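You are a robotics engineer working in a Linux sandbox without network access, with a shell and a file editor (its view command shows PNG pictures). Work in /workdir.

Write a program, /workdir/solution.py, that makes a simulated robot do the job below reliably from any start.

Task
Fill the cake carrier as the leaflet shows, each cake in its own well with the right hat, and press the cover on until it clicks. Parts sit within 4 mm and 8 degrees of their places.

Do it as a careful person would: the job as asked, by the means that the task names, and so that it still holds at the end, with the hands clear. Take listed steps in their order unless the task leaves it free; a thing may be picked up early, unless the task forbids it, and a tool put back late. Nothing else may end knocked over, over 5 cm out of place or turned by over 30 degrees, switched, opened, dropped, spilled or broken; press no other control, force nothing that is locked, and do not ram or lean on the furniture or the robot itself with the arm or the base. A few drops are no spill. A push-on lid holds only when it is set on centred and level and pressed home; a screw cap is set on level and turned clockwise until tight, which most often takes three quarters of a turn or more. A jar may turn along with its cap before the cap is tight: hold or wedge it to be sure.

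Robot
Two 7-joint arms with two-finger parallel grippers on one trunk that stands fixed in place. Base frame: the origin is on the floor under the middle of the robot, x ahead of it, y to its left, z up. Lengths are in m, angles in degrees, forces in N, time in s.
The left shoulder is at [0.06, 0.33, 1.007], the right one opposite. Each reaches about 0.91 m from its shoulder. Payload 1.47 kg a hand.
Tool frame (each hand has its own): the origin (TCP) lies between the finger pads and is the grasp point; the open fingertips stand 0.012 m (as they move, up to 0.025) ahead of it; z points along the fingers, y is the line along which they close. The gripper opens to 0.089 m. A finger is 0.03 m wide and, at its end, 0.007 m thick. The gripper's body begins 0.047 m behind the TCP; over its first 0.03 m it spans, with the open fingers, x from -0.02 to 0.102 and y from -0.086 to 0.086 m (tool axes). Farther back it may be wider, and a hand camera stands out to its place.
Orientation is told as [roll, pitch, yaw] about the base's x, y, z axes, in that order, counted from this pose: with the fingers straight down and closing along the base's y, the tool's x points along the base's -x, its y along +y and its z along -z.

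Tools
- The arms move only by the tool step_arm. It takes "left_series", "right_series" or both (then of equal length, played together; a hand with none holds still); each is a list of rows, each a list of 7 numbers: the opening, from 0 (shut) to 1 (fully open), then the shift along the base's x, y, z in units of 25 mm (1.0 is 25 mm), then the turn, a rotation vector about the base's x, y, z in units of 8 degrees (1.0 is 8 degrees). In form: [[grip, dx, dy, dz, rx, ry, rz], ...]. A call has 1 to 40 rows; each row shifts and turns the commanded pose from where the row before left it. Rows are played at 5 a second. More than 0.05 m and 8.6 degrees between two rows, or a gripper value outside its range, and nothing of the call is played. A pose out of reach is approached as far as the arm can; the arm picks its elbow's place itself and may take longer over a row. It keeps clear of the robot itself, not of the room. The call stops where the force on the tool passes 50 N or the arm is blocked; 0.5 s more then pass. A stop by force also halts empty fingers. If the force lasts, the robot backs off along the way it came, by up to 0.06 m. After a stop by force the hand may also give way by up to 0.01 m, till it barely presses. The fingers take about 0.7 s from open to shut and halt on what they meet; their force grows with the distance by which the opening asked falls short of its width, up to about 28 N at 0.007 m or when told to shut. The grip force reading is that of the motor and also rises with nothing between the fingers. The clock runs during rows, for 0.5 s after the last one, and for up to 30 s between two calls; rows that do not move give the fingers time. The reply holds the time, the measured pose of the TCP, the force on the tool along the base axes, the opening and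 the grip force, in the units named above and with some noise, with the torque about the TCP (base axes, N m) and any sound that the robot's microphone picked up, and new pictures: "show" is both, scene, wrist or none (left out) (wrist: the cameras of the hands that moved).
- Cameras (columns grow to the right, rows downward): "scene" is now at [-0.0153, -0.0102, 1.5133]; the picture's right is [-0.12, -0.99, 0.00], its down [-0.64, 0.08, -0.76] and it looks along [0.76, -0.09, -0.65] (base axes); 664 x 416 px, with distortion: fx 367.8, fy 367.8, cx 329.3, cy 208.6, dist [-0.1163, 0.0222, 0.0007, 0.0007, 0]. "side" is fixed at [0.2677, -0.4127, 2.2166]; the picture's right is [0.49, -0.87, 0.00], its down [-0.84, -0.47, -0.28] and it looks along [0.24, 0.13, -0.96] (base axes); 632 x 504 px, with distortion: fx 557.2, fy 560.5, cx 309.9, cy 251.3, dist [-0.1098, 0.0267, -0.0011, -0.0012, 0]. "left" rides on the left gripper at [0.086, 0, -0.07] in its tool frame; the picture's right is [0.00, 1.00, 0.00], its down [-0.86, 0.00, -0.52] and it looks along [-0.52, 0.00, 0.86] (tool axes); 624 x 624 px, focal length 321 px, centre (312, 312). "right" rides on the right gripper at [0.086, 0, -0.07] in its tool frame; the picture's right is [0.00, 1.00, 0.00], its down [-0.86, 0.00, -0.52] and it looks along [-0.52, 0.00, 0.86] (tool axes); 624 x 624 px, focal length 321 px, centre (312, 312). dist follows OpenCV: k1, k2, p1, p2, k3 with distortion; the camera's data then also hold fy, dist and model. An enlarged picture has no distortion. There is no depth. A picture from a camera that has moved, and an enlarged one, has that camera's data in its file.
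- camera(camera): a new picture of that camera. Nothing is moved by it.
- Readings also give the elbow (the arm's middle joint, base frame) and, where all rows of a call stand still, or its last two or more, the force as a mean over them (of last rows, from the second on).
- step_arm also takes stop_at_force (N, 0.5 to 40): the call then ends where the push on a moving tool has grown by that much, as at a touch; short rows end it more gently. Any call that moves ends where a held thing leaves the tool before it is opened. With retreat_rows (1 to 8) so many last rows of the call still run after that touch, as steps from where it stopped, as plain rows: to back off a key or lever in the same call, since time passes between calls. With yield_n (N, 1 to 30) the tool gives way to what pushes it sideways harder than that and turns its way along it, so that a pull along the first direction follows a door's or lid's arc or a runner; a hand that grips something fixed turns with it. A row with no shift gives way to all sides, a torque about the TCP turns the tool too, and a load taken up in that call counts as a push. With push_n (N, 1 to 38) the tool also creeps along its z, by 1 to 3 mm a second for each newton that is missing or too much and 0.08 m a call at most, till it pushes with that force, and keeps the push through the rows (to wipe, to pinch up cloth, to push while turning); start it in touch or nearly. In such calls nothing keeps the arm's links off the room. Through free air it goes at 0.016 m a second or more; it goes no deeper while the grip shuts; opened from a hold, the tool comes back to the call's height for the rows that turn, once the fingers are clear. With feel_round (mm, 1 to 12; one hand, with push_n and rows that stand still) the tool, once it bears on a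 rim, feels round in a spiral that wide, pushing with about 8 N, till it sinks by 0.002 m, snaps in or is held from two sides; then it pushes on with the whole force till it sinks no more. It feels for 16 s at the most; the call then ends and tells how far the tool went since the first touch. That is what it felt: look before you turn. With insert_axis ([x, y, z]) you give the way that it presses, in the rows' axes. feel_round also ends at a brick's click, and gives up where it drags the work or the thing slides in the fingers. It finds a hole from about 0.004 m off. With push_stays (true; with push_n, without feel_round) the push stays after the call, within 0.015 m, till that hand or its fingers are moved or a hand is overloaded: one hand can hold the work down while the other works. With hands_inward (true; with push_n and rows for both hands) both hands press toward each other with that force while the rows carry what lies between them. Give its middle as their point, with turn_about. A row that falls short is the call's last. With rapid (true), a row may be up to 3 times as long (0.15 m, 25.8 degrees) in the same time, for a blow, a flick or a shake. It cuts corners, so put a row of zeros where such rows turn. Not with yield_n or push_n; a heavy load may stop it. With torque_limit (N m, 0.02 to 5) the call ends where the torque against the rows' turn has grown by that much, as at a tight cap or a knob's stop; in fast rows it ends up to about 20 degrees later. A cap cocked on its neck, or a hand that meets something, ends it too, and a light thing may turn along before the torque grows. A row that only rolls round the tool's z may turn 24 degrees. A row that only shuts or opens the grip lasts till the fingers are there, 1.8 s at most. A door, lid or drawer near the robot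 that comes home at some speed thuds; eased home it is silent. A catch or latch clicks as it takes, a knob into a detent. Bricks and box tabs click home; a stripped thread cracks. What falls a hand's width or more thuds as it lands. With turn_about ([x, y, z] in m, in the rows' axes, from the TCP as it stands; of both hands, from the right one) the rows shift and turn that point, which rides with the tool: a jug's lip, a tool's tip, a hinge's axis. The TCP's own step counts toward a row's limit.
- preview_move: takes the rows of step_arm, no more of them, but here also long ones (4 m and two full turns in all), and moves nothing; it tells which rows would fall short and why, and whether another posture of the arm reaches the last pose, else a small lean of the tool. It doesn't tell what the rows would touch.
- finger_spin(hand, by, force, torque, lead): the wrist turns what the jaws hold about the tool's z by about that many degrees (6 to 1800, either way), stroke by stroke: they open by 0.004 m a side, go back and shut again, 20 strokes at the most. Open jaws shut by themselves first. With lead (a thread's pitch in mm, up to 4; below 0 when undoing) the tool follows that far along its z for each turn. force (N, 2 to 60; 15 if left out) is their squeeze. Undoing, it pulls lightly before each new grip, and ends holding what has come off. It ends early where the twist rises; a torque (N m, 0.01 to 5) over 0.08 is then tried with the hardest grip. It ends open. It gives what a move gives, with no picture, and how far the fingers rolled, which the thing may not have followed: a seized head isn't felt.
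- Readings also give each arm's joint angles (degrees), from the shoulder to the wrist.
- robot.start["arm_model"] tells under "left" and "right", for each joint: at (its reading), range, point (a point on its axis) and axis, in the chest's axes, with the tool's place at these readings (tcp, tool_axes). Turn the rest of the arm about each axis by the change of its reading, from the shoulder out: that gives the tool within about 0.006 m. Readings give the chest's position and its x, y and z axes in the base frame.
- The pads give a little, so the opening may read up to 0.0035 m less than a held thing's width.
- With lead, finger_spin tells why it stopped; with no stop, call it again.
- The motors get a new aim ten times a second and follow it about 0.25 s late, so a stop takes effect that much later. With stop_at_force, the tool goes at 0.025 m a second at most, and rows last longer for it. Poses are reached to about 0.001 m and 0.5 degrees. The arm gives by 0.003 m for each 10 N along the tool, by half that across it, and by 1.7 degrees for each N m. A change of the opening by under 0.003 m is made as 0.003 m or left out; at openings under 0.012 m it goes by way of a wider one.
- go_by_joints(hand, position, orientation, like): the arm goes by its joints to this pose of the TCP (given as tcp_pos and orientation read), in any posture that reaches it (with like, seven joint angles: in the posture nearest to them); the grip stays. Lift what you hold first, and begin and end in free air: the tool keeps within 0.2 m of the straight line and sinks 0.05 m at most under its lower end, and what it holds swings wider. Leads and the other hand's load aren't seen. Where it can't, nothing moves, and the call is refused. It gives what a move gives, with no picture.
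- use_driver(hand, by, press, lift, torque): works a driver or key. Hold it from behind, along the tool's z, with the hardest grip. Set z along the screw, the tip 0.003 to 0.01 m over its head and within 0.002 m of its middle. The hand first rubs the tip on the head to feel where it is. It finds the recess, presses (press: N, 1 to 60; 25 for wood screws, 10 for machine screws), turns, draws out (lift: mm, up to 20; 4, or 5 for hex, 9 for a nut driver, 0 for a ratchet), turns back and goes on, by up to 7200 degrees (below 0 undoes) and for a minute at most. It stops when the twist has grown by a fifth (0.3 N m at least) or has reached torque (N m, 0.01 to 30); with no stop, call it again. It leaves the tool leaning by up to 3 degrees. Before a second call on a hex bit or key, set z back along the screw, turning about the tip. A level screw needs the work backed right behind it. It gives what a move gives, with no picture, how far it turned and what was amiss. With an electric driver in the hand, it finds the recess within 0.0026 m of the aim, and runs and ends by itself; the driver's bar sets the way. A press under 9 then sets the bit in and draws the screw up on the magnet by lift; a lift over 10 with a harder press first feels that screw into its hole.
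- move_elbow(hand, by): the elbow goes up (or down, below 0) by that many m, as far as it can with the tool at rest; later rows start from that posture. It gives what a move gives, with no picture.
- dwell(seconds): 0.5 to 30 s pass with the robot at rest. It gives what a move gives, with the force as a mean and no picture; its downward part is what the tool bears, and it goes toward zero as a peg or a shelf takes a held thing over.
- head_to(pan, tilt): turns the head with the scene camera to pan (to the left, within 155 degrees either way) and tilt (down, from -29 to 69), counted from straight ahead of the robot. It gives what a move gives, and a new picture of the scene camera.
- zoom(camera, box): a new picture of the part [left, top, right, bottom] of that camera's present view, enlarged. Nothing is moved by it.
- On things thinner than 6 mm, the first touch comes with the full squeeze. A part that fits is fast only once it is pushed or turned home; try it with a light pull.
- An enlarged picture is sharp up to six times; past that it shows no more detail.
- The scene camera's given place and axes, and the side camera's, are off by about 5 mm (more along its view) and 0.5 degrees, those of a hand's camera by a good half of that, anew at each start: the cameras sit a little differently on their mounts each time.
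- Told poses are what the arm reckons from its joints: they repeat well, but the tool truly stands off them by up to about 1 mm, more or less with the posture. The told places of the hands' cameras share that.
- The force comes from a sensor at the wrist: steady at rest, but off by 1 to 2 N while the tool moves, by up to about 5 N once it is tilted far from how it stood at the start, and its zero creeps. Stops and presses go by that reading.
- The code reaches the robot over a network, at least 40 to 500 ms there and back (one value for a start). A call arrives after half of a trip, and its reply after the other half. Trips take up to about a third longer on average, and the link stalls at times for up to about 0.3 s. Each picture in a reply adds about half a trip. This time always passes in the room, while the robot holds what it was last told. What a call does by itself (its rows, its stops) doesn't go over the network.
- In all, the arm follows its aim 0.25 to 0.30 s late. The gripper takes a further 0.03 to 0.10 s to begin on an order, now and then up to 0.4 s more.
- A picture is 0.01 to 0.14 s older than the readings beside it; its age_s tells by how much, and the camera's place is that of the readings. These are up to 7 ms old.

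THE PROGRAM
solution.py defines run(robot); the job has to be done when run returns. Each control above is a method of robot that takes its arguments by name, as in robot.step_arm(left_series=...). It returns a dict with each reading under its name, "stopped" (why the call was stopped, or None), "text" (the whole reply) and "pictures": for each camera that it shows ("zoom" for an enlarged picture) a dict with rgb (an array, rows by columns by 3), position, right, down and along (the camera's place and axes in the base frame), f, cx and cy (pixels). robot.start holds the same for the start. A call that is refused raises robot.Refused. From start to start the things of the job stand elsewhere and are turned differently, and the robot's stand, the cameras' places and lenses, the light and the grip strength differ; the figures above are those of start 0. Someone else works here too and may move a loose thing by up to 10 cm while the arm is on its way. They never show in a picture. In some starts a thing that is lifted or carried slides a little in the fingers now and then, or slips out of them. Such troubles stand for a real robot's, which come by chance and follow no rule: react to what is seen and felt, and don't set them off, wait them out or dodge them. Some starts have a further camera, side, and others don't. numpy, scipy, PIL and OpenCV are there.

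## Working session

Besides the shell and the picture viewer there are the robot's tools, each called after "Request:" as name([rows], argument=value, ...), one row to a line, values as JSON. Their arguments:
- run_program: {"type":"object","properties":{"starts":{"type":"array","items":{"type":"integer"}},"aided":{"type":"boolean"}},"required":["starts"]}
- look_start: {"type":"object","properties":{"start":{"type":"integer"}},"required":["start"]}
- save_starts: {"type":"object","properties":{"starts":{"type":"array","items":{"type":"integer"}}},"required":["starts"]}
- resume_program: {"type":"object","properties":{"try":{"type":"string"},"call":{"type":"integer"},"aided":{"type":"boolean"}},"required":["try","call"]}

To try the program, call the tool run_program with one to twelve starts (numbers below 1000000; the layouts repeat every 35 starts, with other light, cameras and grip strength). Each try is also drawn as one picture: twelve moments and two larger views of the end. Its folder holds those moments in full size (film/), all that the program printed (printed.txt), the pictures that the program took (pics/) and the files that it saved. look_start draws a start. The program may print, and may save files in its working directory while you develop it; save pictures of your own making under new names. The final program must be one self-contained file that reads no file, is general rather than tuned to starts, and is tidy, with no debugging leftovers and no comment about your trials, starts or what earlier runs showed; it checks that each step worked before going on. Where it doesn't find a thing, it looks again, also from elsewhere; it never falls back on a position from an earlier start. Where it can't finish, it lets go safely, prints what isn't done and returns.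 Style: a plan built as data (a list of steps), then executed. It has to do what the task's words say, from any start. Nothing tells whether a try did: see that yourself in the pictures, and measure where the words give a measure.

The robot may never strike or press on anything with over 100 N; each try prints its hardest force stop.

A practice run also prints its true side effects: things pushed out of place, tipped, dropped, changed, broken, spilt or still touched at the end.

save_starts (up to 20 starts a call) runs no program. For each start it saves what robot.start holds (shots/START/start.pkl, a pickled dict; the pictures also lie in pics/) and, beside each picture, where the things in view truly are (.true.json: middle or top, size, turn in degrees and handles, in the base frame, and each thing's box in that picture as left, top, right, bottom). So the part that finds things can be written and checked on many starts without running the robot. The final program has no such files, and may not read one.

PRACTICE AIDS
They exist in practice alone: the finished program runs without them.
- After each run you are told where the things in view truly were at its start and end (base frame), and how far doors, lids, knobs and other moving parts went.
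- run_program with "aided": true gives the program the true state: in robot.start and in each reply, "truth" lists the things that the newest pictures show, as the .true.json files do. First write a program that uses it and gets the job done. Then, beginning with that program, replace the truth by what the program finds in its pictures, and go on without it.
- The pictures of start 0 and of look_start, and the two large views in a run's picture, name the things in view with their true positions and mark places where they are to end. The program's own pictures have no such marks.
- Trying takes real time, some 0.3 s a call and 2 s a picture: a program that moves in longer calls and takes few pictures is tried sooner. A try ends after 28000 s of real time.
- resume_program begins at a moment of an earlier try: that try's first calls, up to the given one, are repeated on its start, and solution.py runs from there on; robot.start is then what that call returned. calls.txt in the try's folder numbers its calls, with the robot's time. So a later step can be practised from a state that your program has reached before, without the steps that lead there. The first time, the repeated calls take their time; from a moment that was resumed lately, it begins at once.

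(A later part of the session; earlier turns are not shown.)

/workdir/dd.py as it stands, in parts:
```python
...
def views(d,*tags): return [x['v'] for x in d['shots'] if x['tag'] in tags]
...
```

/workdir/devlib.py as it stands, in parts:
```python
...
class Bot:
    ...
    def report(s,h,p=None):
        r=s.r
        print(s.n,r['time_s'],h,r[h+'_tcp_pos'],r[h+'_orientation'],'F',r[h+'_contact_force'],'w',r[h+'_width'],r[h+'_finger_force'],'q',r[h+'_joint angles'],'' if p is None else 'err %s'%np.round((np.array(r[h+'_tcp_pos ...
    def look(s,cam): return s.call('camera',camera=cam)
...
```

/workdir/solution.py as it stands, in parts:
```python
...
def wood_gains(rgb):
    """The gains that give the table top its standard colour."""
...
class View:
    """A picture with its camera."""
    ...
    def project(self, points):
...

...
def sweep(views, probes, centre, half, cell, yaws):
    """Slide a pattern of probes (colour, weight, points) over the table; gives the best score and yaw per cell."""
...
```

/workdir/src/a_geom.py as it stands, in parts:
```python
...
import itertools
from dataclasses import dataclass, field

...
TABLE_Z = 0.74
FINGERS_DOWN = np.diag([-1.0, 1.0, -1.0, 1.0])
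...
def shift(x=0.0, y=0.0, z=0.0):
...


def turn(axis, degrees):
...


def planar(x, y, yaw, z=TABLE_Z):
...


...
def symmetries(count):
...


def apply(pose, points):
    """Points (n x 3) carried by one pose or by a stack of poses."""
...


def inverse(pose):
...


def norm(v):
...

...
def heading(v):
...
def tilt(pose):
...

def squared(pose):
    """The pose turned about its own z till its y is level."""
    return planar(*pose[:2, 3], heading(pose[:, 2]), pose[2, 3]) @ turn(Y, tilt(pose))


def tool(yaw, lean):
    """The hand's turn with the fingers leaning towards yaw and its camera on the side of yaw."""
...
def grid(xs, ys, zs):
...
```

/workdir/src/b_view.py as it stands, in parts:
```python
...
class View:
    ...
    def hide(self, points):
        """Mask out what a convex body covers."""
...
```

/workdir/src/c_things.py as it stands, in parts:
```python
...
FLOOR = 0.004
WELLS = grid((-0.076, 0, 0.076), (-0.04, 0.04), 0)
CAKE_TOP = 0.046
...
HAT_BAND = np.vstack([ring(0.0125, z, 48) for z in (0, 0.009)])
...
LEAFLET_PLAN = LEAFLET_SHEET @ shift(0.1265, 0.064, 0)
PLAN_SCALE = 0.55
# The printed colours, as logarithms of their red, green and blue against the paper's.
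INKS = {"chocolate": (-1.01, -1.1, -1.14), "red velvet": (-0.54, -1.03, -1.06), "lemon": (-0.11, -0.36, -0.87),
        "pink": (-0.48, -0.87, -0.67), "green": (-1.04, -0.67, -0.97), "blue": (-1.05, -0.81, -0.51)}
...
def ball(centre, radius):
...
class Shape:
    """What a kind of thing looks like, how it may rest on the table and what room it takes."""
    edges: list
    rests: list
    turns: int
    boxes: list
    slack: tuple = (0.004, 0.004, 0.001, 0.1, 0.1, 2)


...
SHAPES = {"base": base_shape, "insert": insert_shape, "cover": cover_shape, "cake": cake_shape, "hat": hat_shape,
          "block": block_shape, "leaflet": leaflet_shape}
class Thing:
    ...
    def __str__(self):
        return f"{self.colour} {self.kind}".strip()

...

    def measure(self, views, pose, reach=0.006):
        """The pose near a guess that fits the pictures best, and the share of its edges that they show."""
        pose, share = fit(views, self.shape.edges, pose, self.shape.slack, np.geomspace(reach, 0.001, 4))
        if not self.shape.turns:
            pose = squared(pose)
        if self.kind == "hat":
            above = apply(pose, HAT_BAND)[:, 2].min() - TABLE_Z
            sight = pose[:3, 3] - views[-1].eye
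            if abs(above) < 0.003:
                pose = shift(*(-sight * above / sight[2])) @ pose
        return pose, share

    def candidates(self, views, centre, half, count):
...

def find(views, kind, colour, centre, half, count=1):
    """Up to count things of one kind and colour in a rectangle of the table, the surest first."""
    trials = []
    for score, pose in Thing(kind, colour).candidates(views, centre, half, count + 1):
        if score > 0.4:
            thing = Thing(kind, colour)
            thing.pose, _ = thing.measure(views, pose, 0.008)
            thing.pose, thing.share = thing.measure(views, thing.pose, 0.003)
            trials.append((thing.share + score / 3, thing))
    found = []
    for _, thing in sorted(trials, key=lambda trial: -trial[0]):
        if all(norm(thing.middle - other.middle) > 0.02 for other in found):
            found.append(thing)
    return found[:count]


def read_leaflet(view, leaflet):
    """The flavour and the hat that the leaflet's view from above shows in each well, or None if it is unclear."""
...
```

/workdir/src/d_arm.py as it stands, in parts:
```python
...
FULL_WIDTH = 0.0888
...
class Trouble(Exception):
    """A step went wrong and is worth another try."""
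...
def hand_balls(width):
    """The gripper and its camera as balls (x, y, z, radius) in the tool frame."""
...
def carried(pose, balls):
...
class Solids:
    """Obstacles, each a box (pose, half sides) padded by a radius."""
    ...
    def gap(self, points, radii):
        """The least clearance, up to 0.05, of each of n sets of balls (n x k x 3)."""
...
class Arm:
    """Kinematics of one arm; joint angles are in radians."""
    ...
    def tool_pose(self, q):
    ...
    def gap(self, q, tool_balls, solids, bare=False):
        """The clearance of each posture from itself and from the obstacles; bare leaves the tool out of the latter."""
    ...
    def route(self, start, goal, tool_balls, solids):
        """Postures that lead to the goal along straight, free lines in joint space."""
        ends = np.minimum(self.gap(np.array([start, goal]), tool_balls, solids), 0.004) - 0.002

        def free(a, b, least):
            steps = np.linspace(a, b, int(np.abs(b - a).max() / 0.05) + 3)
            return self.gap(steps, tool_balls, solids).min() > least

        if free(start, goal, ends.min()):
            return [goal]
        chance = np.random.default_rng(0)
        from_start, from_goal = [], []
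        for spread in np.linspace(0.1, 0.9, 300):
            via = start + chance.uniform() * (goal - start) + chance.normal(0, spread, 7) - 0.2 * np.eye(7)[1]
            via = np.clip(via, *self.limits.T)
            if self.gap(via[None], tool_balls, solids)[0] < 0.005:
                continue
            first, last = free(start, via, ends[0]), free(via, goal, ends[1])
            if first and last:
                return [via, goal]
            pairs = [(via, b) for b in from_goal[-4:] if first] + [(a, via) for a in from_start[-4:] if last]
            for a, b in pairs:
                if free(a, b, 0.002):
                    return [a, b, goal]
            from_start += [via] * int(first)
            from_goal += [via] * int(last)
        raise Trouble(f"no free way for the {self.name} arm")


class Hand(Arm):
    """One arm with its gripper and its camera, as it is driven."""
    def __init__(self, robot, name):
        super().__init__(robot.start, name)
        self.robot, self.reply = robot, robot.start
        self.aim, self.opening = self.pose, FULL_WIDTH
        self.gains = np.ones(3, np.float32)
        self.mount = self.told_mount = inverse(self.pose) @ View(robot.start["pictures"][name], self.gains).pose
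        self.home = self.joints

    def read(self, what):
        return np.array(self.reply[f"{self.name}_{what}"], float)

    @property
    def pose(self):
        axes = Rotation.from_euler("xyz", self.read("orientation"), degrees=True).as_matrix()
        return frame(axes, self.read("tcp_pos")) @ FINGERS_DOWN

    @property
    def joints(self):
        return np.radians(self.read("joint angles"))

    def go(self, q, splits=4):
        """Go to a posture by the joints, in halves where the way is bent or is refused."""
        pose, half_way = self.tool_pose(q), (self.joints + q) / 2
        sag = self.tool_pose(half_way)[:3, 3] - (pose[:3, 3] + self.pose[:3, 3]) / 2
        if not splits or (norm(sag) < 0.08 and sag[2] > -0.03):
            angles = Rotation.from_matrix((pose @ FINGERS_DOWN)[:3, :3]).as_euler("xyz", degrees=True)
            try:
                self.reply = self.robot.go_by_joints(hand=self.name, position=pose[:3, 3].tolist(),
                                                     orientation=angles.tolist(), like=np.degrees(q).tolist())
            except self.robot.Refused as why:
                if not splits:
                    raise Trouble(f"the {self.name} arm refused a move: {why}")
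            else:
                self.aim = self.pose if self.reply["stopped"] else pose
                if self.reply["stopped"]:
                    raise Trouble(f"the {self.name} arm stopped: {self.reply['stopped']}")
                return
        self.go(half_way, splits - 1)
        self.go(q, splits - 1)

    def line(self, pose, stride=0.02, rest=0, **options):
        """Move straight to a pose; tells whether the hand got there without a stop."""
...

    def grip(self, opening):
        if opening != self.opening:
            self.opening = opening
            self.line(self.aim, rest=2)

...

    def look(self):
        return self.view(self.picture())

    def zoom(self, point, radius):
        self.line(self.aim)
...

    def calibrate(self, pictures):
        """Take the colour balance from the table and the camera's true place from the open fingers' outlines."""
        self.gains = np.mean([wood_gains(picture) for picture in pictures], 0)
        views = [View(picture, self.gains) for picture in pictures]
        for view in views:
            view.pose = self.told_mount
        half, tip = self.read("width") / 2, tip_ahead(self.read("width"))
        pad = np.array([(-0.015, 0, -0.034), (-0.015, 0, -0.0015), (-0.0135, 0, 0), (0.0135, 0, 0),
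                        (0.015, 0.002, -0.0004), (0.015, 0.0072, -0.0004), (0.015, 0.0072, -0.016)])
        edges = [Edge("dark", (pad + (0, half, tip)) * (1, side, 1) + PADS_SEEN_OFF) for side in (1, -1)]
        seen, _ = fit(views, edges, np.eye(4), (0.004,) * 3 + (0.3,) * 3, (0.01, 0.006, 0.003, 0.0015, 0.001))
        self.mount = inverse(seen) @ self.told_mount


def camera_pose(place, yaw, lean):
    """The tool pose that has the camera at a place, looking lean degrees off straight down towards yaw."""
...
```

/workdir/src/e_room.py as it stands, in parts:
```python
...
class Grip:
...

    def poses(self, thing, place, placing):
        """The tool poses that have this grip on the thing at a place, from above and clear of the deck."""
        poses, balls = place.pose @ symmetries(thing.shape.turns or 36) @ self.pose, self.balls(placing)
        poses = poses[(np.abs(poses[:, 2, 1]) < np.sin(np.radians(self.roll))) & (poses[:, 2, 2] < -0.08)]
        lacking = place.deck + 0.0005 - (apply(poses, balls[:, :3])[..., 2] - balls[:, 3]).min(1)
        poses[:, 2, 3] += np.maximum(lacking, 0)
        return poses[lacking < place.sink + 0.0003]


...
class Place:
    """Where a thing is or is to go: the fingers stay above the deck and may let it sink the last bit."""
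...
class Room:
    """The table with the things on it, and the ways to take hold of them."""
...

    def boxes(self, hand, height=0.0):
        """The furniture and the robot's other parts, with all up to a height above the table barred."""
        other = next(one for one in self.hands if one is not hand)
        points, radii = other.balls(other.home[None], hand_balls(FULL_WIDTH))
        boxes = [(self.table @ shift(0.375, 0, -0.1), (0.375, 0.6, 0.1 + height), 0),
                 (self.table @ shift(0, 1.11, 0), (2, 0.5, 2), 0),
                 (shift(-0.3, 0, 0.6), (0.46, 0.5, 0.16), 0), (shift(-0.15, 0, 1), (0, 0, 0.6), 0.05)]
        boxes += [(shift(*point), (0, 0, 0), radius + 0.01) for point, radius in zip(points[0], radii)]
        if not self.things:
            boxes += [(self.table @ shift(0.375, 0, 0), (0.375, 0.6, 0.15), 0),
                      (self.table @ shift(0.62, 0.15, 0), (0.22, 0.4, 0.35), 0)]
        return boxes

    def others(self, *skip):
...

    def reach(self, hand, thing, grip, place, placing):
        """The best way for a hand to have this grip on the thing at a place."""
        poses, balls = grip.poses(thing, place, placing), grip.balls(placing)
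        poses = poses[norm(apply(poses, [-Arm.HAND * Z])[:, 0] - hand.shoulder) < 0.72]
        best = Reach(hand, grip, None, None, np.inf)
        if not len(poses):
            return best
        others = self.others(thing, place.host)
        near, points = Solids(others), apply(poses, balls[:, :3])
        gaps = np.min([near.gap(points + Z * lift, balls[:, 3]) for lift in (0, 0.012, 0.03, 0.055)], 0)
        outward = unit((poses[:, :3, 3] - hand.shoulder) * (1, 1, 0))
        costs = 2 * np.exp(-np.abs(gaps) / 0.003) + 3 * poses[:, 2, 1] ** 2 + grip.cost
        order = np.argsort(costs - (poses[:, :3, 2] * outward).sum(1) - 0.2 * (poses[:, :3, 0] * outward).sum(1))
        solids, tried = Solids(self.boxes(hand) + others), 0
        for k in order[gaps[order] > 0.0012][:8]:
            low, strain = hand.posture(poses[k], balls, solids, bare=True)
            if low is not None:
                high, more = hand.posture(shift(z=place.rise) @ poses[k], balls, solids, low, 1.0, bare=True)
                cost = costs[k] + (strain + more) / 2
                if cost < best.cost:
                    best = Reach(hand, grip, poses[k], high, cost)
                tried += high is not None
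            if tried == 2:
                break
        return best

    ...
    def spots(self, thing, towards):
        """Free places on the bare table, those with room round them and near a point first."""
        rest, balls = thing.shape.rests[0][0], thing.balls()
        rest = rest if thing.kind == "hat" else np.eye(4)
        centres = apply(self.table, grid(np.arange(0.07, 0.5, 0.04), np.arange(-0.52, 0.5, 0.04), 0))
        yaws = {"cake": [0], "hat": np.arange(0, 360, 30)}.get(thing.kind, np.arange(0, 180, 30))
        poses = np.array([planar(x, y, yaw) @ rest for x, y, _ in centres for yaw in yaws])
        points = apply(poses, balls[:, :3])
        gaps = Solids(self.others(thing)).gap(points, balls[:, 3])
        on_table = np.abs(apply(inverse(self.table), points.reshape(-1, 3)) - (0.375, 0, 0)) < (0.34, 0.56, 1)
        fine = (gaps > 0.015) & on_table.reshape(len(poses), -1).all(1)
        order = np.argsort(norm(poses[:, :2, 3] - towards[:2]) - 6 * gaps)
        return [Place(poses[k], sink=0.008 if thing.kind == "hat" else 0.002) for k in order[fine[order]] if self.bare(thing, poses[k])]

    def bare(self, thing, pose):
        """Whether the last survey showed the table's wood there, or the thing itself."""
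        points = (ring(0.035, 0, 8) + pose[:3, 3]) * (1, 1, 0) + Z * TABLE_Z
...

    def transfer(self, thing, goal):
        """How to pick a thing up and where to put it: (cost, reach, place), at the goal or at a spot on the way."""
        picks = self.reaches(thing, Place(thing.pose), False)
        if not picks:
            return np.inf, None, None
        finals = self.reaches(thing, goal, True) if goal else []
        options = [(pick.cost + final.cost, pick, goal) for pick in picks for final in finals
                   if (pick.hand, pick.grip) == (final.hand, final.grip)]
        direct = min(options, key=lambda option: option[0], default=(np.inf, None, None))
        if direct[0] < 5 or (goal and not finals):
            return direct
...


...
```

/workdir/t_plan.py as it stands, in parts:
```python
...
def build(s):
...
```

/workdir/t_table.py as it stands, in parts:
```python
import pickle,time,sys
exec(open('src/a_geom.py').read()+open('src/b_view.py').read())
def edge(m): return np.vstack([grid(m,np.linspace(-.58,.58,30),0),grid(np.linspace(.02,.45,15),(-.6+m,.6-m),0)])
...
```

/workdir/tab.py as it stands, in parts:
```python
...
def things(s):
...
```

```bash
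cd /workdir && python - <<'E'
import re
def sub(f,a,b):
    s=open(f).read(); assert s.count(a)==1,(f,a,s.count(a)); open(f,'w').write(s.replace(a,b))
sub('src/a_geom.py','from dataclasses import dataclass, field','from dataclasses import dataclass, replace')
sub('src/a_geom.py','def squared(pose):','''def angle(a, b):
    """The turn between poses, or between a stack of poses and one."""
    trace = (a[..., :3, :3] * b[:3, :3]).sum((-1, -2))
    return np.degrees(np.arccos(np.clip((trace - 1) / 2, -1, 1)))


def squared(pose):''')
# route
sub('src/d_arm.py','''        def free(a, b, least):
            steps = np.linspace(a, b, int(np.abs(b - a).max() / 0.05) + 3)
            return self.gap(steps, tool_balls, solids).min() > least

        if free(start, goal, ends.min()):''','''        def free(a, b):
            steps = np.linspace(a, b, int(np.abs(b - a).max() / 0.05) + 3)
            least = (ends + 0.04 * np.abs(steps[:, None] - (start, goal)).max(2)).min(1)
            return (self.gap(steps, tool_balls, solids) > np.minimum(least, 0.002)).all()

        if free(start, goal):''')
sub('src/d_arm.py','free(start, via, ends[0]), free(via, goal, ends[1])','free(start, via), free(via, goal)')
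sub('src/d_arm.py','if free(a, b, 0.002):','if free(a, b):')
sub('src/d_arm.py','''    def grip(self, opening):''','''    def lower(self, pose, force):
        """Go down to a pose, slowly for the last stretch; gives the height at which a touch ended that."""
        if self.line(shift(z=0.03) @ pose, 0.005, rest=1, stop_at_force=force + 1):
            self.aim = self.pose
            self.line(pose, 0.0015, rest=1, stop_at_force=force)
        return self.pose[2, 3] - pose[2, 3]

    def grip(self, opening):''')
sub('src/d_arm.py','''    def look(self):
        return self.view(self.picture())

''','')
# things
sub('src/c_things.py','''    def measure(self, views, pose, reach=0.006):
        """The pose near a guess that fits the pictures best, and the share of its edges that they show."""
        pose, share = fit(views, self.shape.edges, pose, self.shape.slack, np.geomspace(reach, 0.001, 4))
        if not self.shape.turns:
            pose = squared(pose)
        if self.kind == "hat":
            above = apply(pose, HAT_BAND)[:, 2].min() - TABLE_Z
            sight = pose[:3, 3] - views[-1].eye
            if abs(above) < 0.003:
                pose = shift(*(-sight * above / sight[2])) @ pose
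        return pose, share
''','''    def hull(self):
        balls = self.balls()
        return apply(self.pose, (balls[:, None, :3] + (balls[:, None, 3:] + 0.001) * ball(0, 1)[::3]).reshape(-1, 3))

    def measure(self, views, slack=None):
        """Move the thing to where it fits the pictures best; gives the share of its edges that they show."""
        for reach in (0.008, 0.003):
            self.pose, self.share = fit(views, self.shape.edges, self.pose, slack or self.shape.slack,
                                        np.geomspace(reach, 0.001, 4))
        if not self.shape.turns:
            self.pose = squared(self.pose)
        if self.kind == "hat":
            above = apply(self.pose, HAT_BAND)[:, 2].min() - TABLE_Z
            sight = self.pose[:3, 3] - views[-1].eye
            if abs(above) < 0.003:
                self.pose = shift(*(-sight * above / sight[2])) @ self.pose
        return self.share
''')
sub('src/c_things.py','''            thing = Thing(kind, colour)
            thing.pose, _ = thing.measure(views, pose, 0.008)
            thing.pose, thing.share = thing.measure(views, thing.pose, 0.003)
            trials.append((thing.share + score / 3, thing))''','''            thing = Thing(kind, colour, pose)
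            trials.append((thing.measure(views) + score / 3, thing))''')
sub('src/c_things.py','slack: tuple = (0.004, 0.004, 0.001, 0.1, 0.1, 2)','slack: tuple = LEVEL_SLACK')
sub('src/c_things.py','PLAN_SCALE = 0.55\n','PLAN_SCALE = 0.55\nLEVEL_SLACK = (0.004, 0.004, 0.0001, 0.02, 0.02, 2)\n')
sub('src/c_things.py','def find(views','''def find_table(view):
    """The table's frame: its origin in the middle of the near edge, its x away from the robot."""
    def rim(inset):
        return np.vstack([grid(inset, np.linspace(-0.58, 0.58, 30), 0),
                          grid(np.linspace(0.02, 0.45, 15), (inset - 0.6, 0.6 - inset), 0)])

    probes = [("wood", side, np.vstack([rim(side * 0.005), rim(side * 0.02)])) for side in (1, -1)]
    score, yaw, place = sweep([view], probes, (0.4, -0.05), (0.25, 0.3), 0.004, np.arange(-15, 15.1, 0.5))
    best = np.unravel_index(score.argmax(), score.shape)
    return planar(*place[best], yaw[best]), score[best]


def find(views''')
# room
sub('src/e_room.py','def poses(self, thing, place, placing):','def poses(self, thing, place, placing, leeway=0.0):')
sub('src/e_room.py','lacking < place.sink + 0.0003','lacking < place.sink + leeway + 0.0003')
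sub('src/e_room.py','''    def reach(self, hand, thing, grip, place, placing):
        """The best way for a hand to have this grip on the thing at a place."""
        poses, balls = grip.poses(thing, place, placing), grip.balls(placing)
        poses = poses[norm(apply(poses, [-Arm.HAND * Z])[:, 0] - hand.shoulder) < 0.72]
''','''    def reach(self, hand, thing, grip, place, placing, like=None):
        """The best way for a hand to have this grip on the thing at a place.

        With like, an earlier choice is brought up to date: the tool keeps about that turn and the margins are eased.
        """
        leeway = 0.0 if like is None else 0.0015
        poses, balls = grip.poses(thing, place, placing, 2 * leeway), grip.balls(placing)
        poses = poses[norm(apply(poses, [-Arm.HAND * Z])[:, 0] - hand.shoulder) < 0.72]
        turned = np.zeros(len(poses)) if like is None else angle(poses, like)
        poses, turned = poses[turned < 16], turned[turned < 16]
''')
sub('src/e_room.py','''        others = self.others(thing, place.host)
        near, points = Solids(others), apply(poses, balls[:, :3])
''','''        boxes = self.boxes(hand) + self.others(thing, place.host)
        near, points = Solids(boxes[1:]), apply(poses, balls[:, :3])
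''')
sub('src/e_room.py','+ 3 * poses[:, 2, 1] ** 2 + grip.cost','+ 3 * poses[:, 2, 1] ** 2 + grip.cost + turned / 30')
sub('src/e_room.py','''        solids, tried = Solids(self.boxes(hand) + others), 0
        for k in order[gaps[order] > 0.0012][:8]:''','''        solids, tried = Solids(boxes), 0
        for k in order[gaps[order] > 0.0012 - leeway][:8]:''')
sub('src/e_room.py','"""The furniture and the robot\'s other parts, with all up to a height above the table barred."""','"""The table, barred up to a height above it, then the wall and the robot\'s other parts."""')
sub('src/e_room.py','''    def boxes(self, hand, height=0.0):''','''    def partner(self, hand):
        return next(one for one in self.hands if one is not hand)

    def boxes(self, hand, height=0.0):''')
sub('src/e_room.py','        other = next(one for one in self.hands if one is not hand)\n','        other = self.partner(hand)\n')
sub('src/e_room.py','''        return [Place(poses[k], sink=0.008 if thing.kind == "hat" else 0.002) for k in order[fine[order]] if self.bare(thing, poses[k])]

    def bare(self, thing, pose):
        """Whether the last survey showed the table's wood there, or the thing itself."""''','''        sink = 0.008 if thing.kind == "hat" else 0.002
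        return [Place(poses[k], sink=sink) for k in order[fine[order]] if self.bare(poses[k])]

    def bare(self, pose):
        """Whether the last survey showed the table's wood there."""''')
sub('src/e_room.py','''    def transfer(self, thing, goal):''','''    def viewpoint(self, point, distance, leans):
        """The hand and the posture that have a camera on a point most easily."""
        options = []
        for hand in self.hands:
            solids = Solids(self.boxes(hand, 0.1) + self.others())
            for (rank, lean), aside in itertools.product(enumerate(leans), (0, 25, -25)):
                yaw = heading(point - hand.shoulder) + aside
                place = point + apply(turn(Z, yaw) @ turn(Y, -lean - 8), [Z * distance])[0]
                posture, cost = hand.posture(camera_pose(place, yaw, lean), hand_balls(FULL_WIDTH), solids)
                options.append((cost + rank + 0.3 * hand.parked, hand, posture))
        return min(options, key=lambda option: option[0])[1:]

    def transfer(self, thing, goal):''')
sub('src/d_arm.py','''    def go(self, q, splits=4):''','''    @property
    def parked(self):
        return norm(self.pose[:3, 3] - self.tool_pose(self.home)[:3, 3]) < 0.015

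    def go(self, q, splits=4):''')
E
cat > src/f_job.py <<'E'

# ---------------------------------------------------------------- the job

# Where the cameras survey the table from: the hand, the place along the table and the lean. The first two are homes.
STATIONS = (("right", -0.42, 12), ("left", 0.38, 0), ("left", 0.1, 15), ("right", -0.17, -5))
# The least share of its edges by which a thing counts as seen.
SEEN = {"base": 0.35, "insert": 0.35, "cover": 0.3, "block": 0.3, "leaflet": 0.3, "cake": 0.5, "hat": 0.55}
TOUCH = {"insert": 6, "cover": 6, "cake": 3, "hat": 2.5}
# For each kind on its seat: the height that the fingers stay above, how far it may sink, and the hovering height.
SEATING = {"insert": (0.022, 0, 0.08), "cake": (0.0225, 0, 0.08), "hat": (0.0505, 0.008, 0.08), "cover": (0, 0, 0.115)}
IN_HAND_SLACK = (0.004, 0.0005, 0.004, 1.5, 8, 1.5)
TRIES = 12


@dataclass(eq=False)
class Step:
    """A part to be set on its seat, which is given in the frame of an earlier step's part."""
    kind: str
    colour: str = ""
    host: "Step" = None
    seat: np.ndarray = None
    thing: Thing = None

    def __str__(self):
        return f"{self.colour} {self.kind}".strip()

    @property
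    def place(self):
        deck, sink, rise = SEATING[self.kind]
        return Place(self.host.thing.pose @ self.seat, TABLE_Z + deck, sink, self.host.thing, rise)


def make_plan(base, recipe, left, right):
    """The leaflet's steps; far wells come first, so that no hand reaches over what is already in place."""
    wells = apply(base.pose, WELLS)
    first = Step("base", thing=base)
    insert = Step("insert", host=first, seat=shift(z=FLOOR))
    cakes = [Step("cake", flavour, insert, shift(*well)) for well, (flavour, _) in zip(WELLS, recipe)]
    hats = [Step("hat", colour, cake, shift(z=CAKE_TOP)) for cake, (_, colour) in zip(cakes, recipe)]
    return [first, insert, *(cakes[i] for i in np.argsort(-norm(wells - left))),
            *(hats[i] for i in np.argsort(-norm(wells - right))), Step("cover", host=first, seat=shift(z=FLOOR))]


@dataclass
class Load:
    """What a hand holds, and where it came from."""
    hand: Hand
    thing: Thing
    grip: Grip
    origin: Place


class Job:
    def __init__(self, robot):
        self.robot = robot
        self.hands = {name: Hand(robot, name) for name in ("left", "right")}
        self.room = Room(None, list(self.hands.values()))
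        self.plan, self.load, self.surveys = [], None, 0
        self.chance = np.random.default_rng(0)

    # ---- moving about

    def swing(self, hand, posture, opening):
        """Bring an arm to a posture through free air; the fingers close before it and open after it."""
        hand.grip(min(hand.opening, opening))
        balls, thing = hand_balls(hand.opening), None
        if self.load and self.load.hand is hand:
            thing, grip = self.load.thing, self.load.grip
            balls = np.vstack([hand_balls(grip.width), carried(inverse(grip.pose), thing.balls())])
        solids = Solids(self.room.boxes(hand, 0.055) + self.room.others(thing))
        for via in hand.route(hand.joints, posture, balls, solids):
            hand.go(via)
        hand.grip(opening)

    def park(self, hand):
        if not hand.parked:
            self.swing(hand, hand.home, FULL_WIDTH)

    def travel(self, hand, posture, opening=FULL_WIDTH):
        self.park(self.room.partner(hand))
        self.swing(hand, posture, opening)

    # ---- looking

    def inspect(self, point, radius, distance=0.25, leans=(0, 15, 30)):
        hand, posture = self.room.viewpoint(point, distance, leans)
        if posture is None:
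            return None
        self.travel(hand, posture)
        return hand.zoom(point, radius)

    def sees(self, view, thing, slack=None):
        """Measure a known thing anew, with what may lie before it masked out; tells whether it is there."""
        whole = view.open.copy()
        for other in self.room.things:
            opaque = not other.shape.turns or (self.load and other is self.load.thing and other.kind != "cover")
            if other is not thing and opaque and other.middle[2] > thing.middle[2] - 0.005:
                view.hide(other.hull())
        before = thing.pose
        seen = thing.measure([view], slack) > SEEN[thing.kind]
        view.open = whole
        thing.pose = thing.pose if seen else before
        return seen

    def close_up(self, hand, thing):
        return hand.zoom(thing.middle, norm(thing.hull() - thing.middle).max() + 0.015)

    def find_table(self):
        picture = self.robot.start["pictures"]["scene"]
        for pan, down in ((0, 45), (-15, 50), (15, 40), (0, 55)):
            table, score = find_table(View(picture, wood_gains(picture)))
            if score > 0.4:
                return table
            picture = self.robot.head_to(pan=pan, tilt=down)["pictures"]["scene"]
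        raise Trouble("the table is not to be seen")

    def overview(self):
        """Pictures of the whole table, from a little elsewhere each time."""
        room, pictures = self.room, []
        room.table = self.find_table() if room.table is None else room.table
        room.things = []
        for k, (name, y, lean) in enumerate(STATIONS):
            hand, at = self.hands[name], np.array([0.15, y, 0.47])
            if self.surveys and k > 1:
                at += self.chance.uniform((-0.05, -0.15, -0.03), (0.15, 0.05, 0.03))
            at = np.maximum(apply(room.table, [at])[0], (0.42, -9, 0))
            poses = [camera_pose(at, heading(room.table[:, 0]) + aside, lean) for aside in (0, 12, -12)]
            options = [hand.posture(pose, hand_balls(FULL_WIDTH), Solids(room.boxes(hand))) for pose in poses]
            posture = min(options, key=lambda option: option[1])[0]
            if posture is not None:
                self.travel(hand, posture)
                hand.home = posture if k < 2 else hand.home
                pictures.append((hand, hand.picture()))
        if not self.surveys:
            for name, hand in self.hands.items():
                hand.calibrate([self.robot.start["pictures"][name]] + [one for h, one in pictures if h is hand])
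        self.surveys += 1
        room.views = [hand.view(picture) for hand, picture in pictures]

    def search(self, kind, colour="", count=1):
        """Add so many loose things of a kind to the room; small ones that look doubtful get a closer look."""
        room, found = self.room, []
        middle = apply(room.table, [[0.3, 0, 0]])[0]
        spare = 0 if SHAPES[kind](colour).turns else 3

        def fresh(thing):
            return all(norm(thing.middle - other.middle) > 0.02 for other in room.things if other.kind == kind)

        for thing in filter(fresh, find(room.views, kind, colour, middle, (0.4, 0.66), count + spare)):
            if kind == "hat" or (kind == "cake" and thing.share < 0.6):
                view = self.inspect(thing.middle, 0.08)
                closer = find([view], kind, colour, thing.middle, (0.03, 0.03)) if view else []
                thing = closer[0] if closer else None
            if thing and thing.share > SEEN[kind] and fresh(thing):
                room.things.append(thing)
                found.append(thing)
                if len(found) == count:
                    break
        return found

    def require(self, kind, colour="", count=1):
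        found = self.search(kind, colour, count)
        if len(found) < count:
            raise Trouble(f"no {Thing(kind, colour)} is to be seen")
        return found[0]

    def read_recipe(self, leaflet):
        plan_at = (leaflet.pose @ LEAFLET_PLAN)[:3, 3]
        for distance in (0.35, 0.28, 0.42):
            view = self.inspect(plan_at, 0.1, distance, (40, 25))
            recipe = read_leaflet(view, leaflet) if view else None
            if recipe:
                return recipe
        raise Trouble("the leaflet cannot be read")

    def survey(self):
        """Find everything, make the plan if there is none yet, and check the steps that count as done."""
        self.overview()
        base, leaflet = self.require("base"), self.require("leaflet")
        self.require("cover")
        self.search("block")
        if not self.plan:
            shoulders = (hand.shoulder for hand in self.hands.values())
            self.plan = make_plan(base, self.read_recipe(leaflet), *shoulders)
        self.plan[0].thing = align(base, self.plan[0].thing.pose)
        self.review()
        wanted = [(step.kind, step.colour) for step in self.plan[:-1] if not step.thing]
        for part in dict.fromkeys(wanted):
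            self.require(*part, wanted.count(part))

    def review(self):
        """Look into the carrier from above; a step whose part isn't on its seat counts as open again."""
        base, done = self.plan[0].thing, [step for step in self.plan[1:] if step.thing]
        for step in done:
            step.thing.pose = step.place.pose
            self.room.things += [step.thing] * (step.thing not in self.room.things)
        view = self.inspect(base.middle, 0.17, 0.28)
        if not view or not self.sees(view, base):
            raise Trouble("the base is not where it was")
        for step in done:
            if not (step.host.thing and self.seated(step, view)):
                self.room.things.remove(step.thing)
                step.thing = None

    def seated(self, step, view):
        thing, seat = step.thing, step.place.pose
        thing.pose = seat
        fine = self.sees(view, thing) and norm(thing.pose[:3, 3] - seat[:3, 3]) < 0.004 and tilt(thing.pose) < 8
        if fine:
            thing.pose = planar(*thing.pose[:2, 3], heading(thing.pose[:, 0]), seat[2, 3])
        return fine

    # ---- handling

    def pick(self, thing, goal):
        """Take a thing up; gives where to put it: at the goal, or at a spot from which it can be taken there."""
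        for _ in range(4):
            _, rough, place = self.room.transfer(thing, goal)
            if not rough:
                break
            hand, grip = rough.hand, rough.grip
            self.travel(hand, rough.posture, grip.approach)
            if not self.sees(self.close_up(hand, thing), thing):
                raise Trouble(f"the {thing} is not where it was")
            origin = Place(thing.pose, sink=0.002)
            fine = self.room.reach(hand, thing, grip, Place(thing.pose), False, rough.pose)
            if fine.cost == np.inf or norm(fine.pose[:3, 3] - rough.pose[:3, 3]) > 0.012:
                continue
            above = shift(z=origin.rise) @ fine.pose
            hand.line(above)
            if hand.lower(fine.pose, max(TOUCH[thing.kind], 3)) > 0.003:
                hand.line(above)
                grip.cost += 0.5
                continue
            hand.grip(grip.squeeze)
            self.load = Load(hand, thing, grip, origin)
            if abs(hand.read("width") - grip.width) > 0.004 or not self.holding():
                grip.cost += 0.5
                self.release(above)
                raise Trouble(f"the grip on the {thing} missed")
            hand.line(above, 0.01)
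            return place
        raise Trouble(f"there is no way to take the {thing}")

    def holding(self):
        hand, grip = self.load.hand, self.load.grip
        return hand.read("width") > max(grip.squeeze + 0.0004, 0.0015) and hand.read("finger_force") > 1

    def check_hold(self):
        if not self.holding():
            raise Trouble(f"the {self.load.thing} slipped out of the fingers")

    def release(self, above):
        hand, grip = self.load.hand, self.load.grip
        self.load = None
        hand.grip(grip.release)
        hand.line(above, 0.01)

    def measure_hold(self):
        """See how the held thing really lies in the fingers."""
        load = self.load
        thing = load.thing
        thing.pose = load.hand.pose @ inverse(load.grip.pose)
        view = self.close_up(load.hand, thing)
        self.check_hold()
        pose = view.tool @ inverse(load.grip.pose)
        for reach in (0.008, 0.003):
            pose, share = fit([view], thing.shape.edges, pose, IN_HAND_SLACK, np.geomspace(reach, 0.001, 4),
                              view.tool[:3, :3])
        if share > SEEN[thing.kind]:
            thing.pose, load.grip = pose, replace(load.grip, pose=inverse(pose) @ view.tool)
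        return share > SEEN[thing.kind]

    def set_down(self, place):
        """Lower the held thing onto a place, or onto the seat of a step; gives the pose to withdraw to."""
        load, step = self.load, place if isinstance(place, Step) else None
        hand, thing = load.hand, load.thing
        place = step.place if step else place
        rough = None
        for _ in range(5):
            self.check_hold()
            if not rough:
                rough = self.room.reach(hand, thing, load.grip, place, True)
                if rough.cost == np.inf:
                    break
                self.travel(hand, rough.posture, hand.opening)
            if not self.measure_hold() and step:
                raise Trouble(f"the {thing} is not to be seen in the fingers")
            if step:
                self.check_host(hand, place.host)
                place = step.place
            fine = self.room.reach(hand, thing, load.grip, place, True, rough.pose)
            if fine.cost == np.inf:
                rough = None
                continue
            above = shift(z=place.rise) @ fine.pose
            hand.line(above)
            short = hand.lower(fine.pose, TOUCH[thing.kind])
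            self.check_hold()
            if short < 0.003:
                thing.pose = place.pose
                return above
            hand.line(above, 0.01)
        raise Trouble(f"the {thing} does not go into its place")

    def check_host(self, hand, host):
        """Measure what the held thing is to be set on; the other hand looks where the insert hides the base."""
        if self.load.thing.kind == "insert":
            twin = Thing(host.kind, pose=host.pose)
            there = self.sees(self.close_up(self.room.partner(hand), twin), twin)
            there = there and norm(twin.middle - host.middle) < 0.008 and angle(twin.pose, host.pose) < 3
        else:
            there = self.sees(self.close_up(hand, host), host, LEVEL_SLACK)
        if not there:
            raise Trouble(f"the {host} is not where it was")

    def press(self):
        """Press the held cover down until it clicks."""
        hand = self.load.hand
        for force in (30, 36, 40):
            hand.line(shift(z=-0.045) @ hand.aim, 0.002, stop_at_force=force)
            if "snap" in hand.reply["text"]:
                return True
        return False

    def clear(self, step, thing):
        """Set aside the small things that lie where the step's part is to go."""
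        room = Solids(Thing(step.kind, step.colour, step.place.pose).boxes())
        for other in self.loose():
            balls = carried(other.pose, other.balls())
            if other is not thing and not other.shape.turns and room.gap(
                    balls[:, :3] - np.outer((0, 0.015, 0.03), Z)[:, None], balls[:, 3]).min() < 0.001:
                self.release(self.set_down(self.pick(other, None)))

    def loose(self):
        placed = [step.thing for step in self.plan]
        return [thing for thing in self.room.things if thing not in placed]

    def do(self, step):
        choice = [thing for thing in self.loose() if (thing.kind, thing.colour) == (step.kind, step.colour)]
        thing = min(choice, key=lambda one: self.room.transfer(one, step.place)[0]) if choice[1:] else choice[0]
        self.clear(step, thing)
        for _ in range(3):
            goal = step.place
            place = self.pick(thing, goal)
            if place is goal:
                break
            self.release(self.set_down(place))
        else:
            raise Trouble(f"no grip takes the {thing} to its place")
        hand, above = self.load.hand, self.set_down(step)
        clicked = step.kind != "cover" or self.press()
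        self.release(above)
        step.thing = thing
        if not clicked or not self.seated(step, self.close_up(hand, thing)):
            step.thing = None
            raise Trouble(f"the {thing} does not sit right")

    def work(self):
        for step in self.plan:
            if step.kind == "cover":
                self.review()
                if not all(earlier.thing for earlier in self.plan[:-1]):
                    raise Trouble("a part has left its place")
            if not step.thing:
                self.do(step)

    def let_go(self):
        """Put down what is held, where it came from or wherever there is room, and bring both arms home."""
        if self.load and self.holding():
            load = self.load
            places = [load.origin] + self.room.spots(load.thing, load.origin.pose[:3, 3])[:300]
            places = (place for place in places
                      if self.room.reach(load.hand, load.thing, load.grip, place, True).cost < np.inf)
            for place in itertools.islice(places, 3):
                try:
                    self.release(self.set_down(place))
                    break
                except Trouble as trouble:
                    print(trouble)
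        if self.load:
            hand = self.load.hand
            above = shift(z=max(TABLE_Z + 0.12 - hand.pose[2, 3], 0)) @ hand.pose
            if self.holding():
                hand.line(shift(z=-0.25) @ hand.pose, 0.002, stop_at_force=3)
            self.release(above)
        for hand in sorted(self.hands.values(), key=lambda hand: hand.parked):
            self.park(hand)


def align(thing, like):
    """The thing, told by the one of its equivalent poses that is nearest to an earlier one."""
    poses = thing.pose @ symmetries(thing.shape.turns)
    thing.pose = poses[angle(poses, like).argmin()]
    return thing


def run(robot):
    job = Job(robot)
    for _ in range(TRIES):
        for task in (job.survey, job.work):
            try:
                task()
            except Trouble as trouble:
                print(trouble)
                break
        try:
            job.let_go()
        except Trouble as trouble:
            print(trouble)
        if job.plan and all(step.thing for step in job.plan):
            print("The carrier is filled and its cover has clicked home.")
            return
    missing = [str(step) for step in job.plan if not step.thing]
    print("Not in place:", ", ".join(missing) or "everything")
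E
cat > devtail.py <<'E'

# ======================= DEV instrumentation
import pickle as _pk, time as _tm, traceback as _tb, os as _os
np.set_printoptions(precision=4,suppress=True,linewidth=170)
_LOG=open('log.txt','w',buffering=1); _T={'truth':[],'t':0,'n':0,'v':0}
def log(*a): print(f"[{_T['n']} {_T['t']:.0f}s]",*a,file=_LOG)
_print=print
def print(*a,**k):
    if 'file' in k: return _print(*a,**k)
    _print(f"[{_T['n']} {_T['t']:.0f}s]",*a); log('PRINT',*a)
class _Proxy:
    def __init__(s,r): s._r=r; s.start=r.start; s.Refused=r.Refused
    def __getattr__(s,n):
        f=getattr(s._r,n)
        def g(**k):
            r=f(**k); _T['n']+=1; _T['t']=r.get('time_s',_T['t'])
            if r.get('truth'): _T['truth']=r['truth']
            h=[l for l in r['text'].split('\n') if 'heard' in l]
            if r.get('stopped') or h: log('  !',n,str(r.get('stopped'))[:110],h,[r.get(x+'_contact_force') for x in('left','right')])
            return r
        return g
_NM={'base':'carrier base','insert':'insert','cover':'cover','block':'block','cake':'cake','hat':'hat pick','leaflet':'leaflet'}
_U={'base':.011,'insert':.021,'cover':.071,'block':.012,'cake':.023,'hat':.016,'leaflet':0}
def _err(th):
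    c=apply(th.pose,[[0,0,_U[th.kind]]])[0]; T=[t for t in _T['truth'] if _NM[th.kind] in t['name'] and th.colour in t['name']]
    s=f"{th} q{th.share:.2f} at {c.round(3)} tilt {tilt(th.pose):.0f}"
    if T:
        t=min(T,key=lambda t:norm(c-t['centre'])); s+=f" err {((c-t['centre'])*1000).round(1)} ttilt {t['tilt']}"
        if th.shape.turns==2: s+=f" dyaw {(heading(th.pose[:,0])-t['yaw']+45)%90-45:.1f}"
    return s
def _save(view,th,tag):
    _T['v']+=1; im=np.ascontiguousarray(np.clip(view.rgb*(0.6+0.4*view.open[...,None]),0,255).astype(np.uint8))
    for e in th.shape.edges:
        p,_=e.trace(view,th.pose)
        if len(p):
            for u in view.project(apply(th.pose,p)):
                if np.abs(u).max()<2000: cv2.circle(im,(int(u[0]),int(u[1])),1,(255,0,255),-1)
    _os.makedirs('v',exist_ok=True); n=f"v/{_T['n']:04d}_{tag}_{str(th).replace(' ','_')}"
    cv2.imwrite(n+'.jpg',im[:,:,::-1])
    _pk.dump(dict(rgb=np.clip(view.rgb,0,255).astype(np.uint8),pose=view.pose,tool=view.tool,focal=view.focal,centre=view.centre,open=view.open.astype(np.uint8),thing=(th.kind,th.colour,th.pose),truth=_T['truth']),open(n+'.pkl','wb'))
def _wrap(cls,name,after=None,before=None):
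    f=getattr(cls,name)
    def g(s,*a,**k):
        if before: before(s,*a,**k)
        r=f(s,*a,**k)
        if after: after(r,s,*a,**k)
        return r
    setattr(cls,name,g)
def _d(p): return f"{p.hand.name} lean {tilt(p.grip.pose@FINGERS_DOWN):.0f} w{p.grip.width} cost {p.cost:.1f} tool-tilt {tilt(p.pose@FINGERS_DOWN):.0f}" if p and p.cost<np.inf else 'NONE'
def _sees(r,s,view,th,slack=None): log('  sees',r,_err(th)); _save(view,th,'sees' if r else 'MISS')
_wrap(Job,'sees',_sees)
_wrap(Job,'search',lambda r,s,*a,**k:[log('  found',_err(t)) for t in r])
_wrap(Job,'read_recipe',lambda r,s,*a:log('recipe',r))
_wrap(Job,'survey',None,lambda s:log('SURVEY'))
_wrap(Job,'review',None,lambda s:log('REVIEW'))
_wrap(Job,'let_go',None,lambda s:log('LET GO'))
def _dump(s,tag): _os.makedirs('st',exist_ok=True); _pk.dump(dict(table=s.room.table,things=[(t.kind,t.colour,t.pose) for t in s.room.things],homes={n:h.home for n,h in s.hands.items()},joints={n:h.joints for n,h in s.hands.items()},plan=[(x.kind,x.colour,s.plan.index(x.host) if x.host else None,x.seat,s.room.things.index(x.thing) if x.thing in s.room.things else None) for x in s.plan],start={k:v for k,v in s.robot.start.items()} if tag=='insert' else None),open(f"st/{_T['n']:04d}_{tag}.pkl",'wb'))
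_wrap(Job,'do',None,lambda s,st:(log('DO',st),_dump(s,st.kind)))
_wrap(Room,'transfer',lambda r,s,th,goal:log(f'  transfer {th} {th.middle.round(3)} {r[0]:.1f}',_d(r[1]),'' if r[2] is goal or r[2] is None else f'via {r[2].pose[:3,3].round(3)}'))
_wrap(Hand,'lower',lambda r,s,pose,f:log(f"  lower short {r*1000:.1f} xy {((s.pose-pose)[:2,3]*1000).round(1)} ang {angle(s.pose,pose):.1f} F {s.read('contact_force')} w {s.read('width')}"))
_wrap(Hand,'calibrate',lambda r,s,p:log('  calib',s.name,((s.mount-s.told_mount)[:3,3]*1000).round(1),s.gains))
_wrap(Job,'holding',lambda r,s:(not r) and log('  NOT HOLDING',s.load.hand.read('width'),s.load.hand.read('finger_force')))
def _go(r,s,q,splits=4):
    if splits==4 and np.abs(s.joints-q).max()>.15: log('  POSTURE OFF',s.name,np.degrees(q).round(),np.degrees(s.joints-q).round())
_wrap(Hand,'go',_go)
_wrap(Arm,'route',lambda r,s,*a:len(r)>1 and log('  route',s.name,len(r)))
def _cu(r,s,hand,th): _T['view']=r
_wrap(Job,'close_up',_cu)
def _mh0(s): _T['g']=s.load.grip.pose
def _mh(r,s):
    L=s.load; d=inverse(L.grip.pose)@_T['g']; c=lambda g:apply(inverse(g),[[0,0,_U[L.thing.kind]]])[0]
    log('  hold',r,_err(L.thing),'shift',((c(L.grip.pose)-c(_T['g']))*1000).round(1),Rotation.from_matrix(d[:3,:3]).as_rotvec(degrees=True).round(1),'w',L.hand.read('width'),L.hand.read('finger_force')); _save(_T['view'],L.thing,'hold' if r else 'MISShold')
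_wrap(Job,'measure_hold',_mh,_mh0)
_find=find
def find(views,kind,colour,centre,half,count=1):
    r=_find(views,kind,colour,centre,half,count)
    if half[0]<.1:
        log('  closer',colour,kind,np.round(centre,3),[_err(t) for t in r])
        _save(views[0],r[0] if r else Thing(kind,colour,shift(*centre)),'closer')
    else: log('  guesses',colour,kind,[(t.middle.round(3).tolist(),round(float(t.share),2)) for t in r])
    return r
_ft=find_table
def find_table(v):
    r=_ft(v); log('table',r[0][:3,3],r[1]); return r
_run=run
def run(robot):
    t=_tm.time()
    try: _run(_Proxy(robot))
    except Exception: _print(_tb.format_exc()[-1500:])
    _print(f"calls {_T['n']} sim {_T['t']:.0f}s real {_tm.time()-t:.0f}s cpu {_tm.process_time():.0f}s")
E
cat > build.sh <<'E'
#!/bin/sh
# build.sh [final]
cd /workdir
python - "$1" <<'P'
import glob,sys
s='\n\n'.join(open(f).read().strip('\n')+'\n' for f in sorted(glob.glob('src/*.py')))
if sys.argv[1]!='final': s+=open('devtail.py').read()
compile(s,'solution.py','exec'); open('solution.py','w').write(s)
P
wc -l solution.py
E
chmod +x build.sh; sed -i 's/thing.pose, load.grip = pose, replace(load.grip, pose=inverse(pose) @ view.tool)/thing.pose, thing.share, load.grip = pose, share, replace(load.grip, pose=inverse(pose) @ view.tool)/' src/f_job.py; ./build.sh; python -m pyflakes solution.py 2>&1 | head
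```

```text
1590 solution.py
python3.13: No module named pyflakes
```

Request:
run_program(starts=[4], aided=true)

```text
start 4: the program ran to its end; ended at 1404 s after 758 calls; force stops 0; side effects: none; picture: runs/018_start4/film.png
truly, at the start (base frame, m): teal carrier base middle [0.659, -0.071, 0.751], turned 177.0 degrees; white six well insert middle [0.774, 0.298, 0.761], turned -84.0 degrees; lemon bite cake middle [0.628, 0.291, 0.767], turned -17.0 degrees; blue hat pick middle [0.486, -0.261, 0.75], turned 105.0 degrees; red velvet bite cake middle [0.483, 0.375, 0.766], turned -114.0 degrees; green hat pick middle [0.497, -0.16, 0.75], turned -2.0 degrees; chocolate bite cake middle [0.618, 0.392, 0.767], turned 1.0 degrees; pink hat pick middle [0.765, 0.072, 0.75], turned -90.0 degrees; chocolate bite cake middle [0.607, 0.205, 0.767], turned -90.0 degrees; pink hat pick middle [0.472, -0.107, 0.75], turned -11.0 degrees; red velvet bite cake middle [0.513, 0.162, 0.767], turned -154.0 degrees; green hat pick middle [0.49, -0.028, 0.751], turned 1.0 degrees; lemon bite cake middle [0.526, 0.294, 0.767], turned -90.0 degrees; blue hat pick middle [0.486, -0.362, 0.75], turned 134.0 degrees; clear carrier cover middle [0.784, -0.353, 0.811], turned 160.0 degrees; small baking sheet middle [0.567, 0.293, 0.742], turned -90.0 degrees
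truly, at the end (base frame, m): teal carrier base middle [0.66, -0.069, 0.751], turned 178.0 degrees; white six well insert middle [0.661, -0.068, 0.765], turned 178.0 degrees; lemon bite cake middle [0.628, 0.291, 0.767], turned -17.0 degrees; blue hat pick middle [0.486, -0.261, 0.75], turned 105.0 degrees; red velvet bite cake middle [0.483, 0.375, 0.766], turned -114.0 degrees; green hat pick middle [0.497, -0.16, 0.75], turned -2.0 degrees; chocolate bite cake middle [0.618, 0.392, 0.767], turned 1.0 degrees; pink hat pick middle [0.765, 0.072, 0.75], turned -90.0 degrees; chocolate bite cake middle [0.736, -0.11, 0.767], turned -8.0 degrees; pink hat pick middle [0.472, -0.107, 0.75], turned -11.0 degrees; red velvet bite cake middle [0.513, 0.162, 0.767], turned -154.0 degrees; green hat pick middle [0.49, -0.028, 0.751], turned 1.0 degrees; lemon bite cake middle [0.526, 0.296, 0.767], turned -91.0 degrees; blue hat pick middle [0.486, -0.362, 0.75], turned 134.0 degrees; clear carrier cover middle [0.784, -0.353, 0.811], turned 160.0 degrees; pick block middle [0.557, -0.324, 0.752], turned -89.0 degrees
[75 144s] the chocolate cake is not to be seen in the fingers
[135 258s] the chocolate cake is not to be seen in the fingers
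[192 368s] the chocolate cake is not to be seen in the fingers
[252 484s] the chocolate cake is not to be seen in the fingers
[309 591s] the chocolate cake is not to be seen in the fingers
[387 734s] the lemon cake is not to be seen in the fingers
[419 789s] no red velvet cake is to be seen
[504 947s] the chocolate cake does not go into its place
[565 1055s] the chocolate cake is not to be seen in the fingers
[620 1155s] the chocolate cake is not to be seen in the fingers
[673 1253s] the chocolate cake is not where it was
[747 1383s] the lemon cake is not to be seen in the fingers
[758 1403s] Not in place: lemon cake, red velvet cake, red velvet cake, lemon cake, chocolate cake, blue hat, pink hat, green hat, green hat, pink hat, blue hat, cover
calls 758 sim 1403s real 1416s cpu 265s
```

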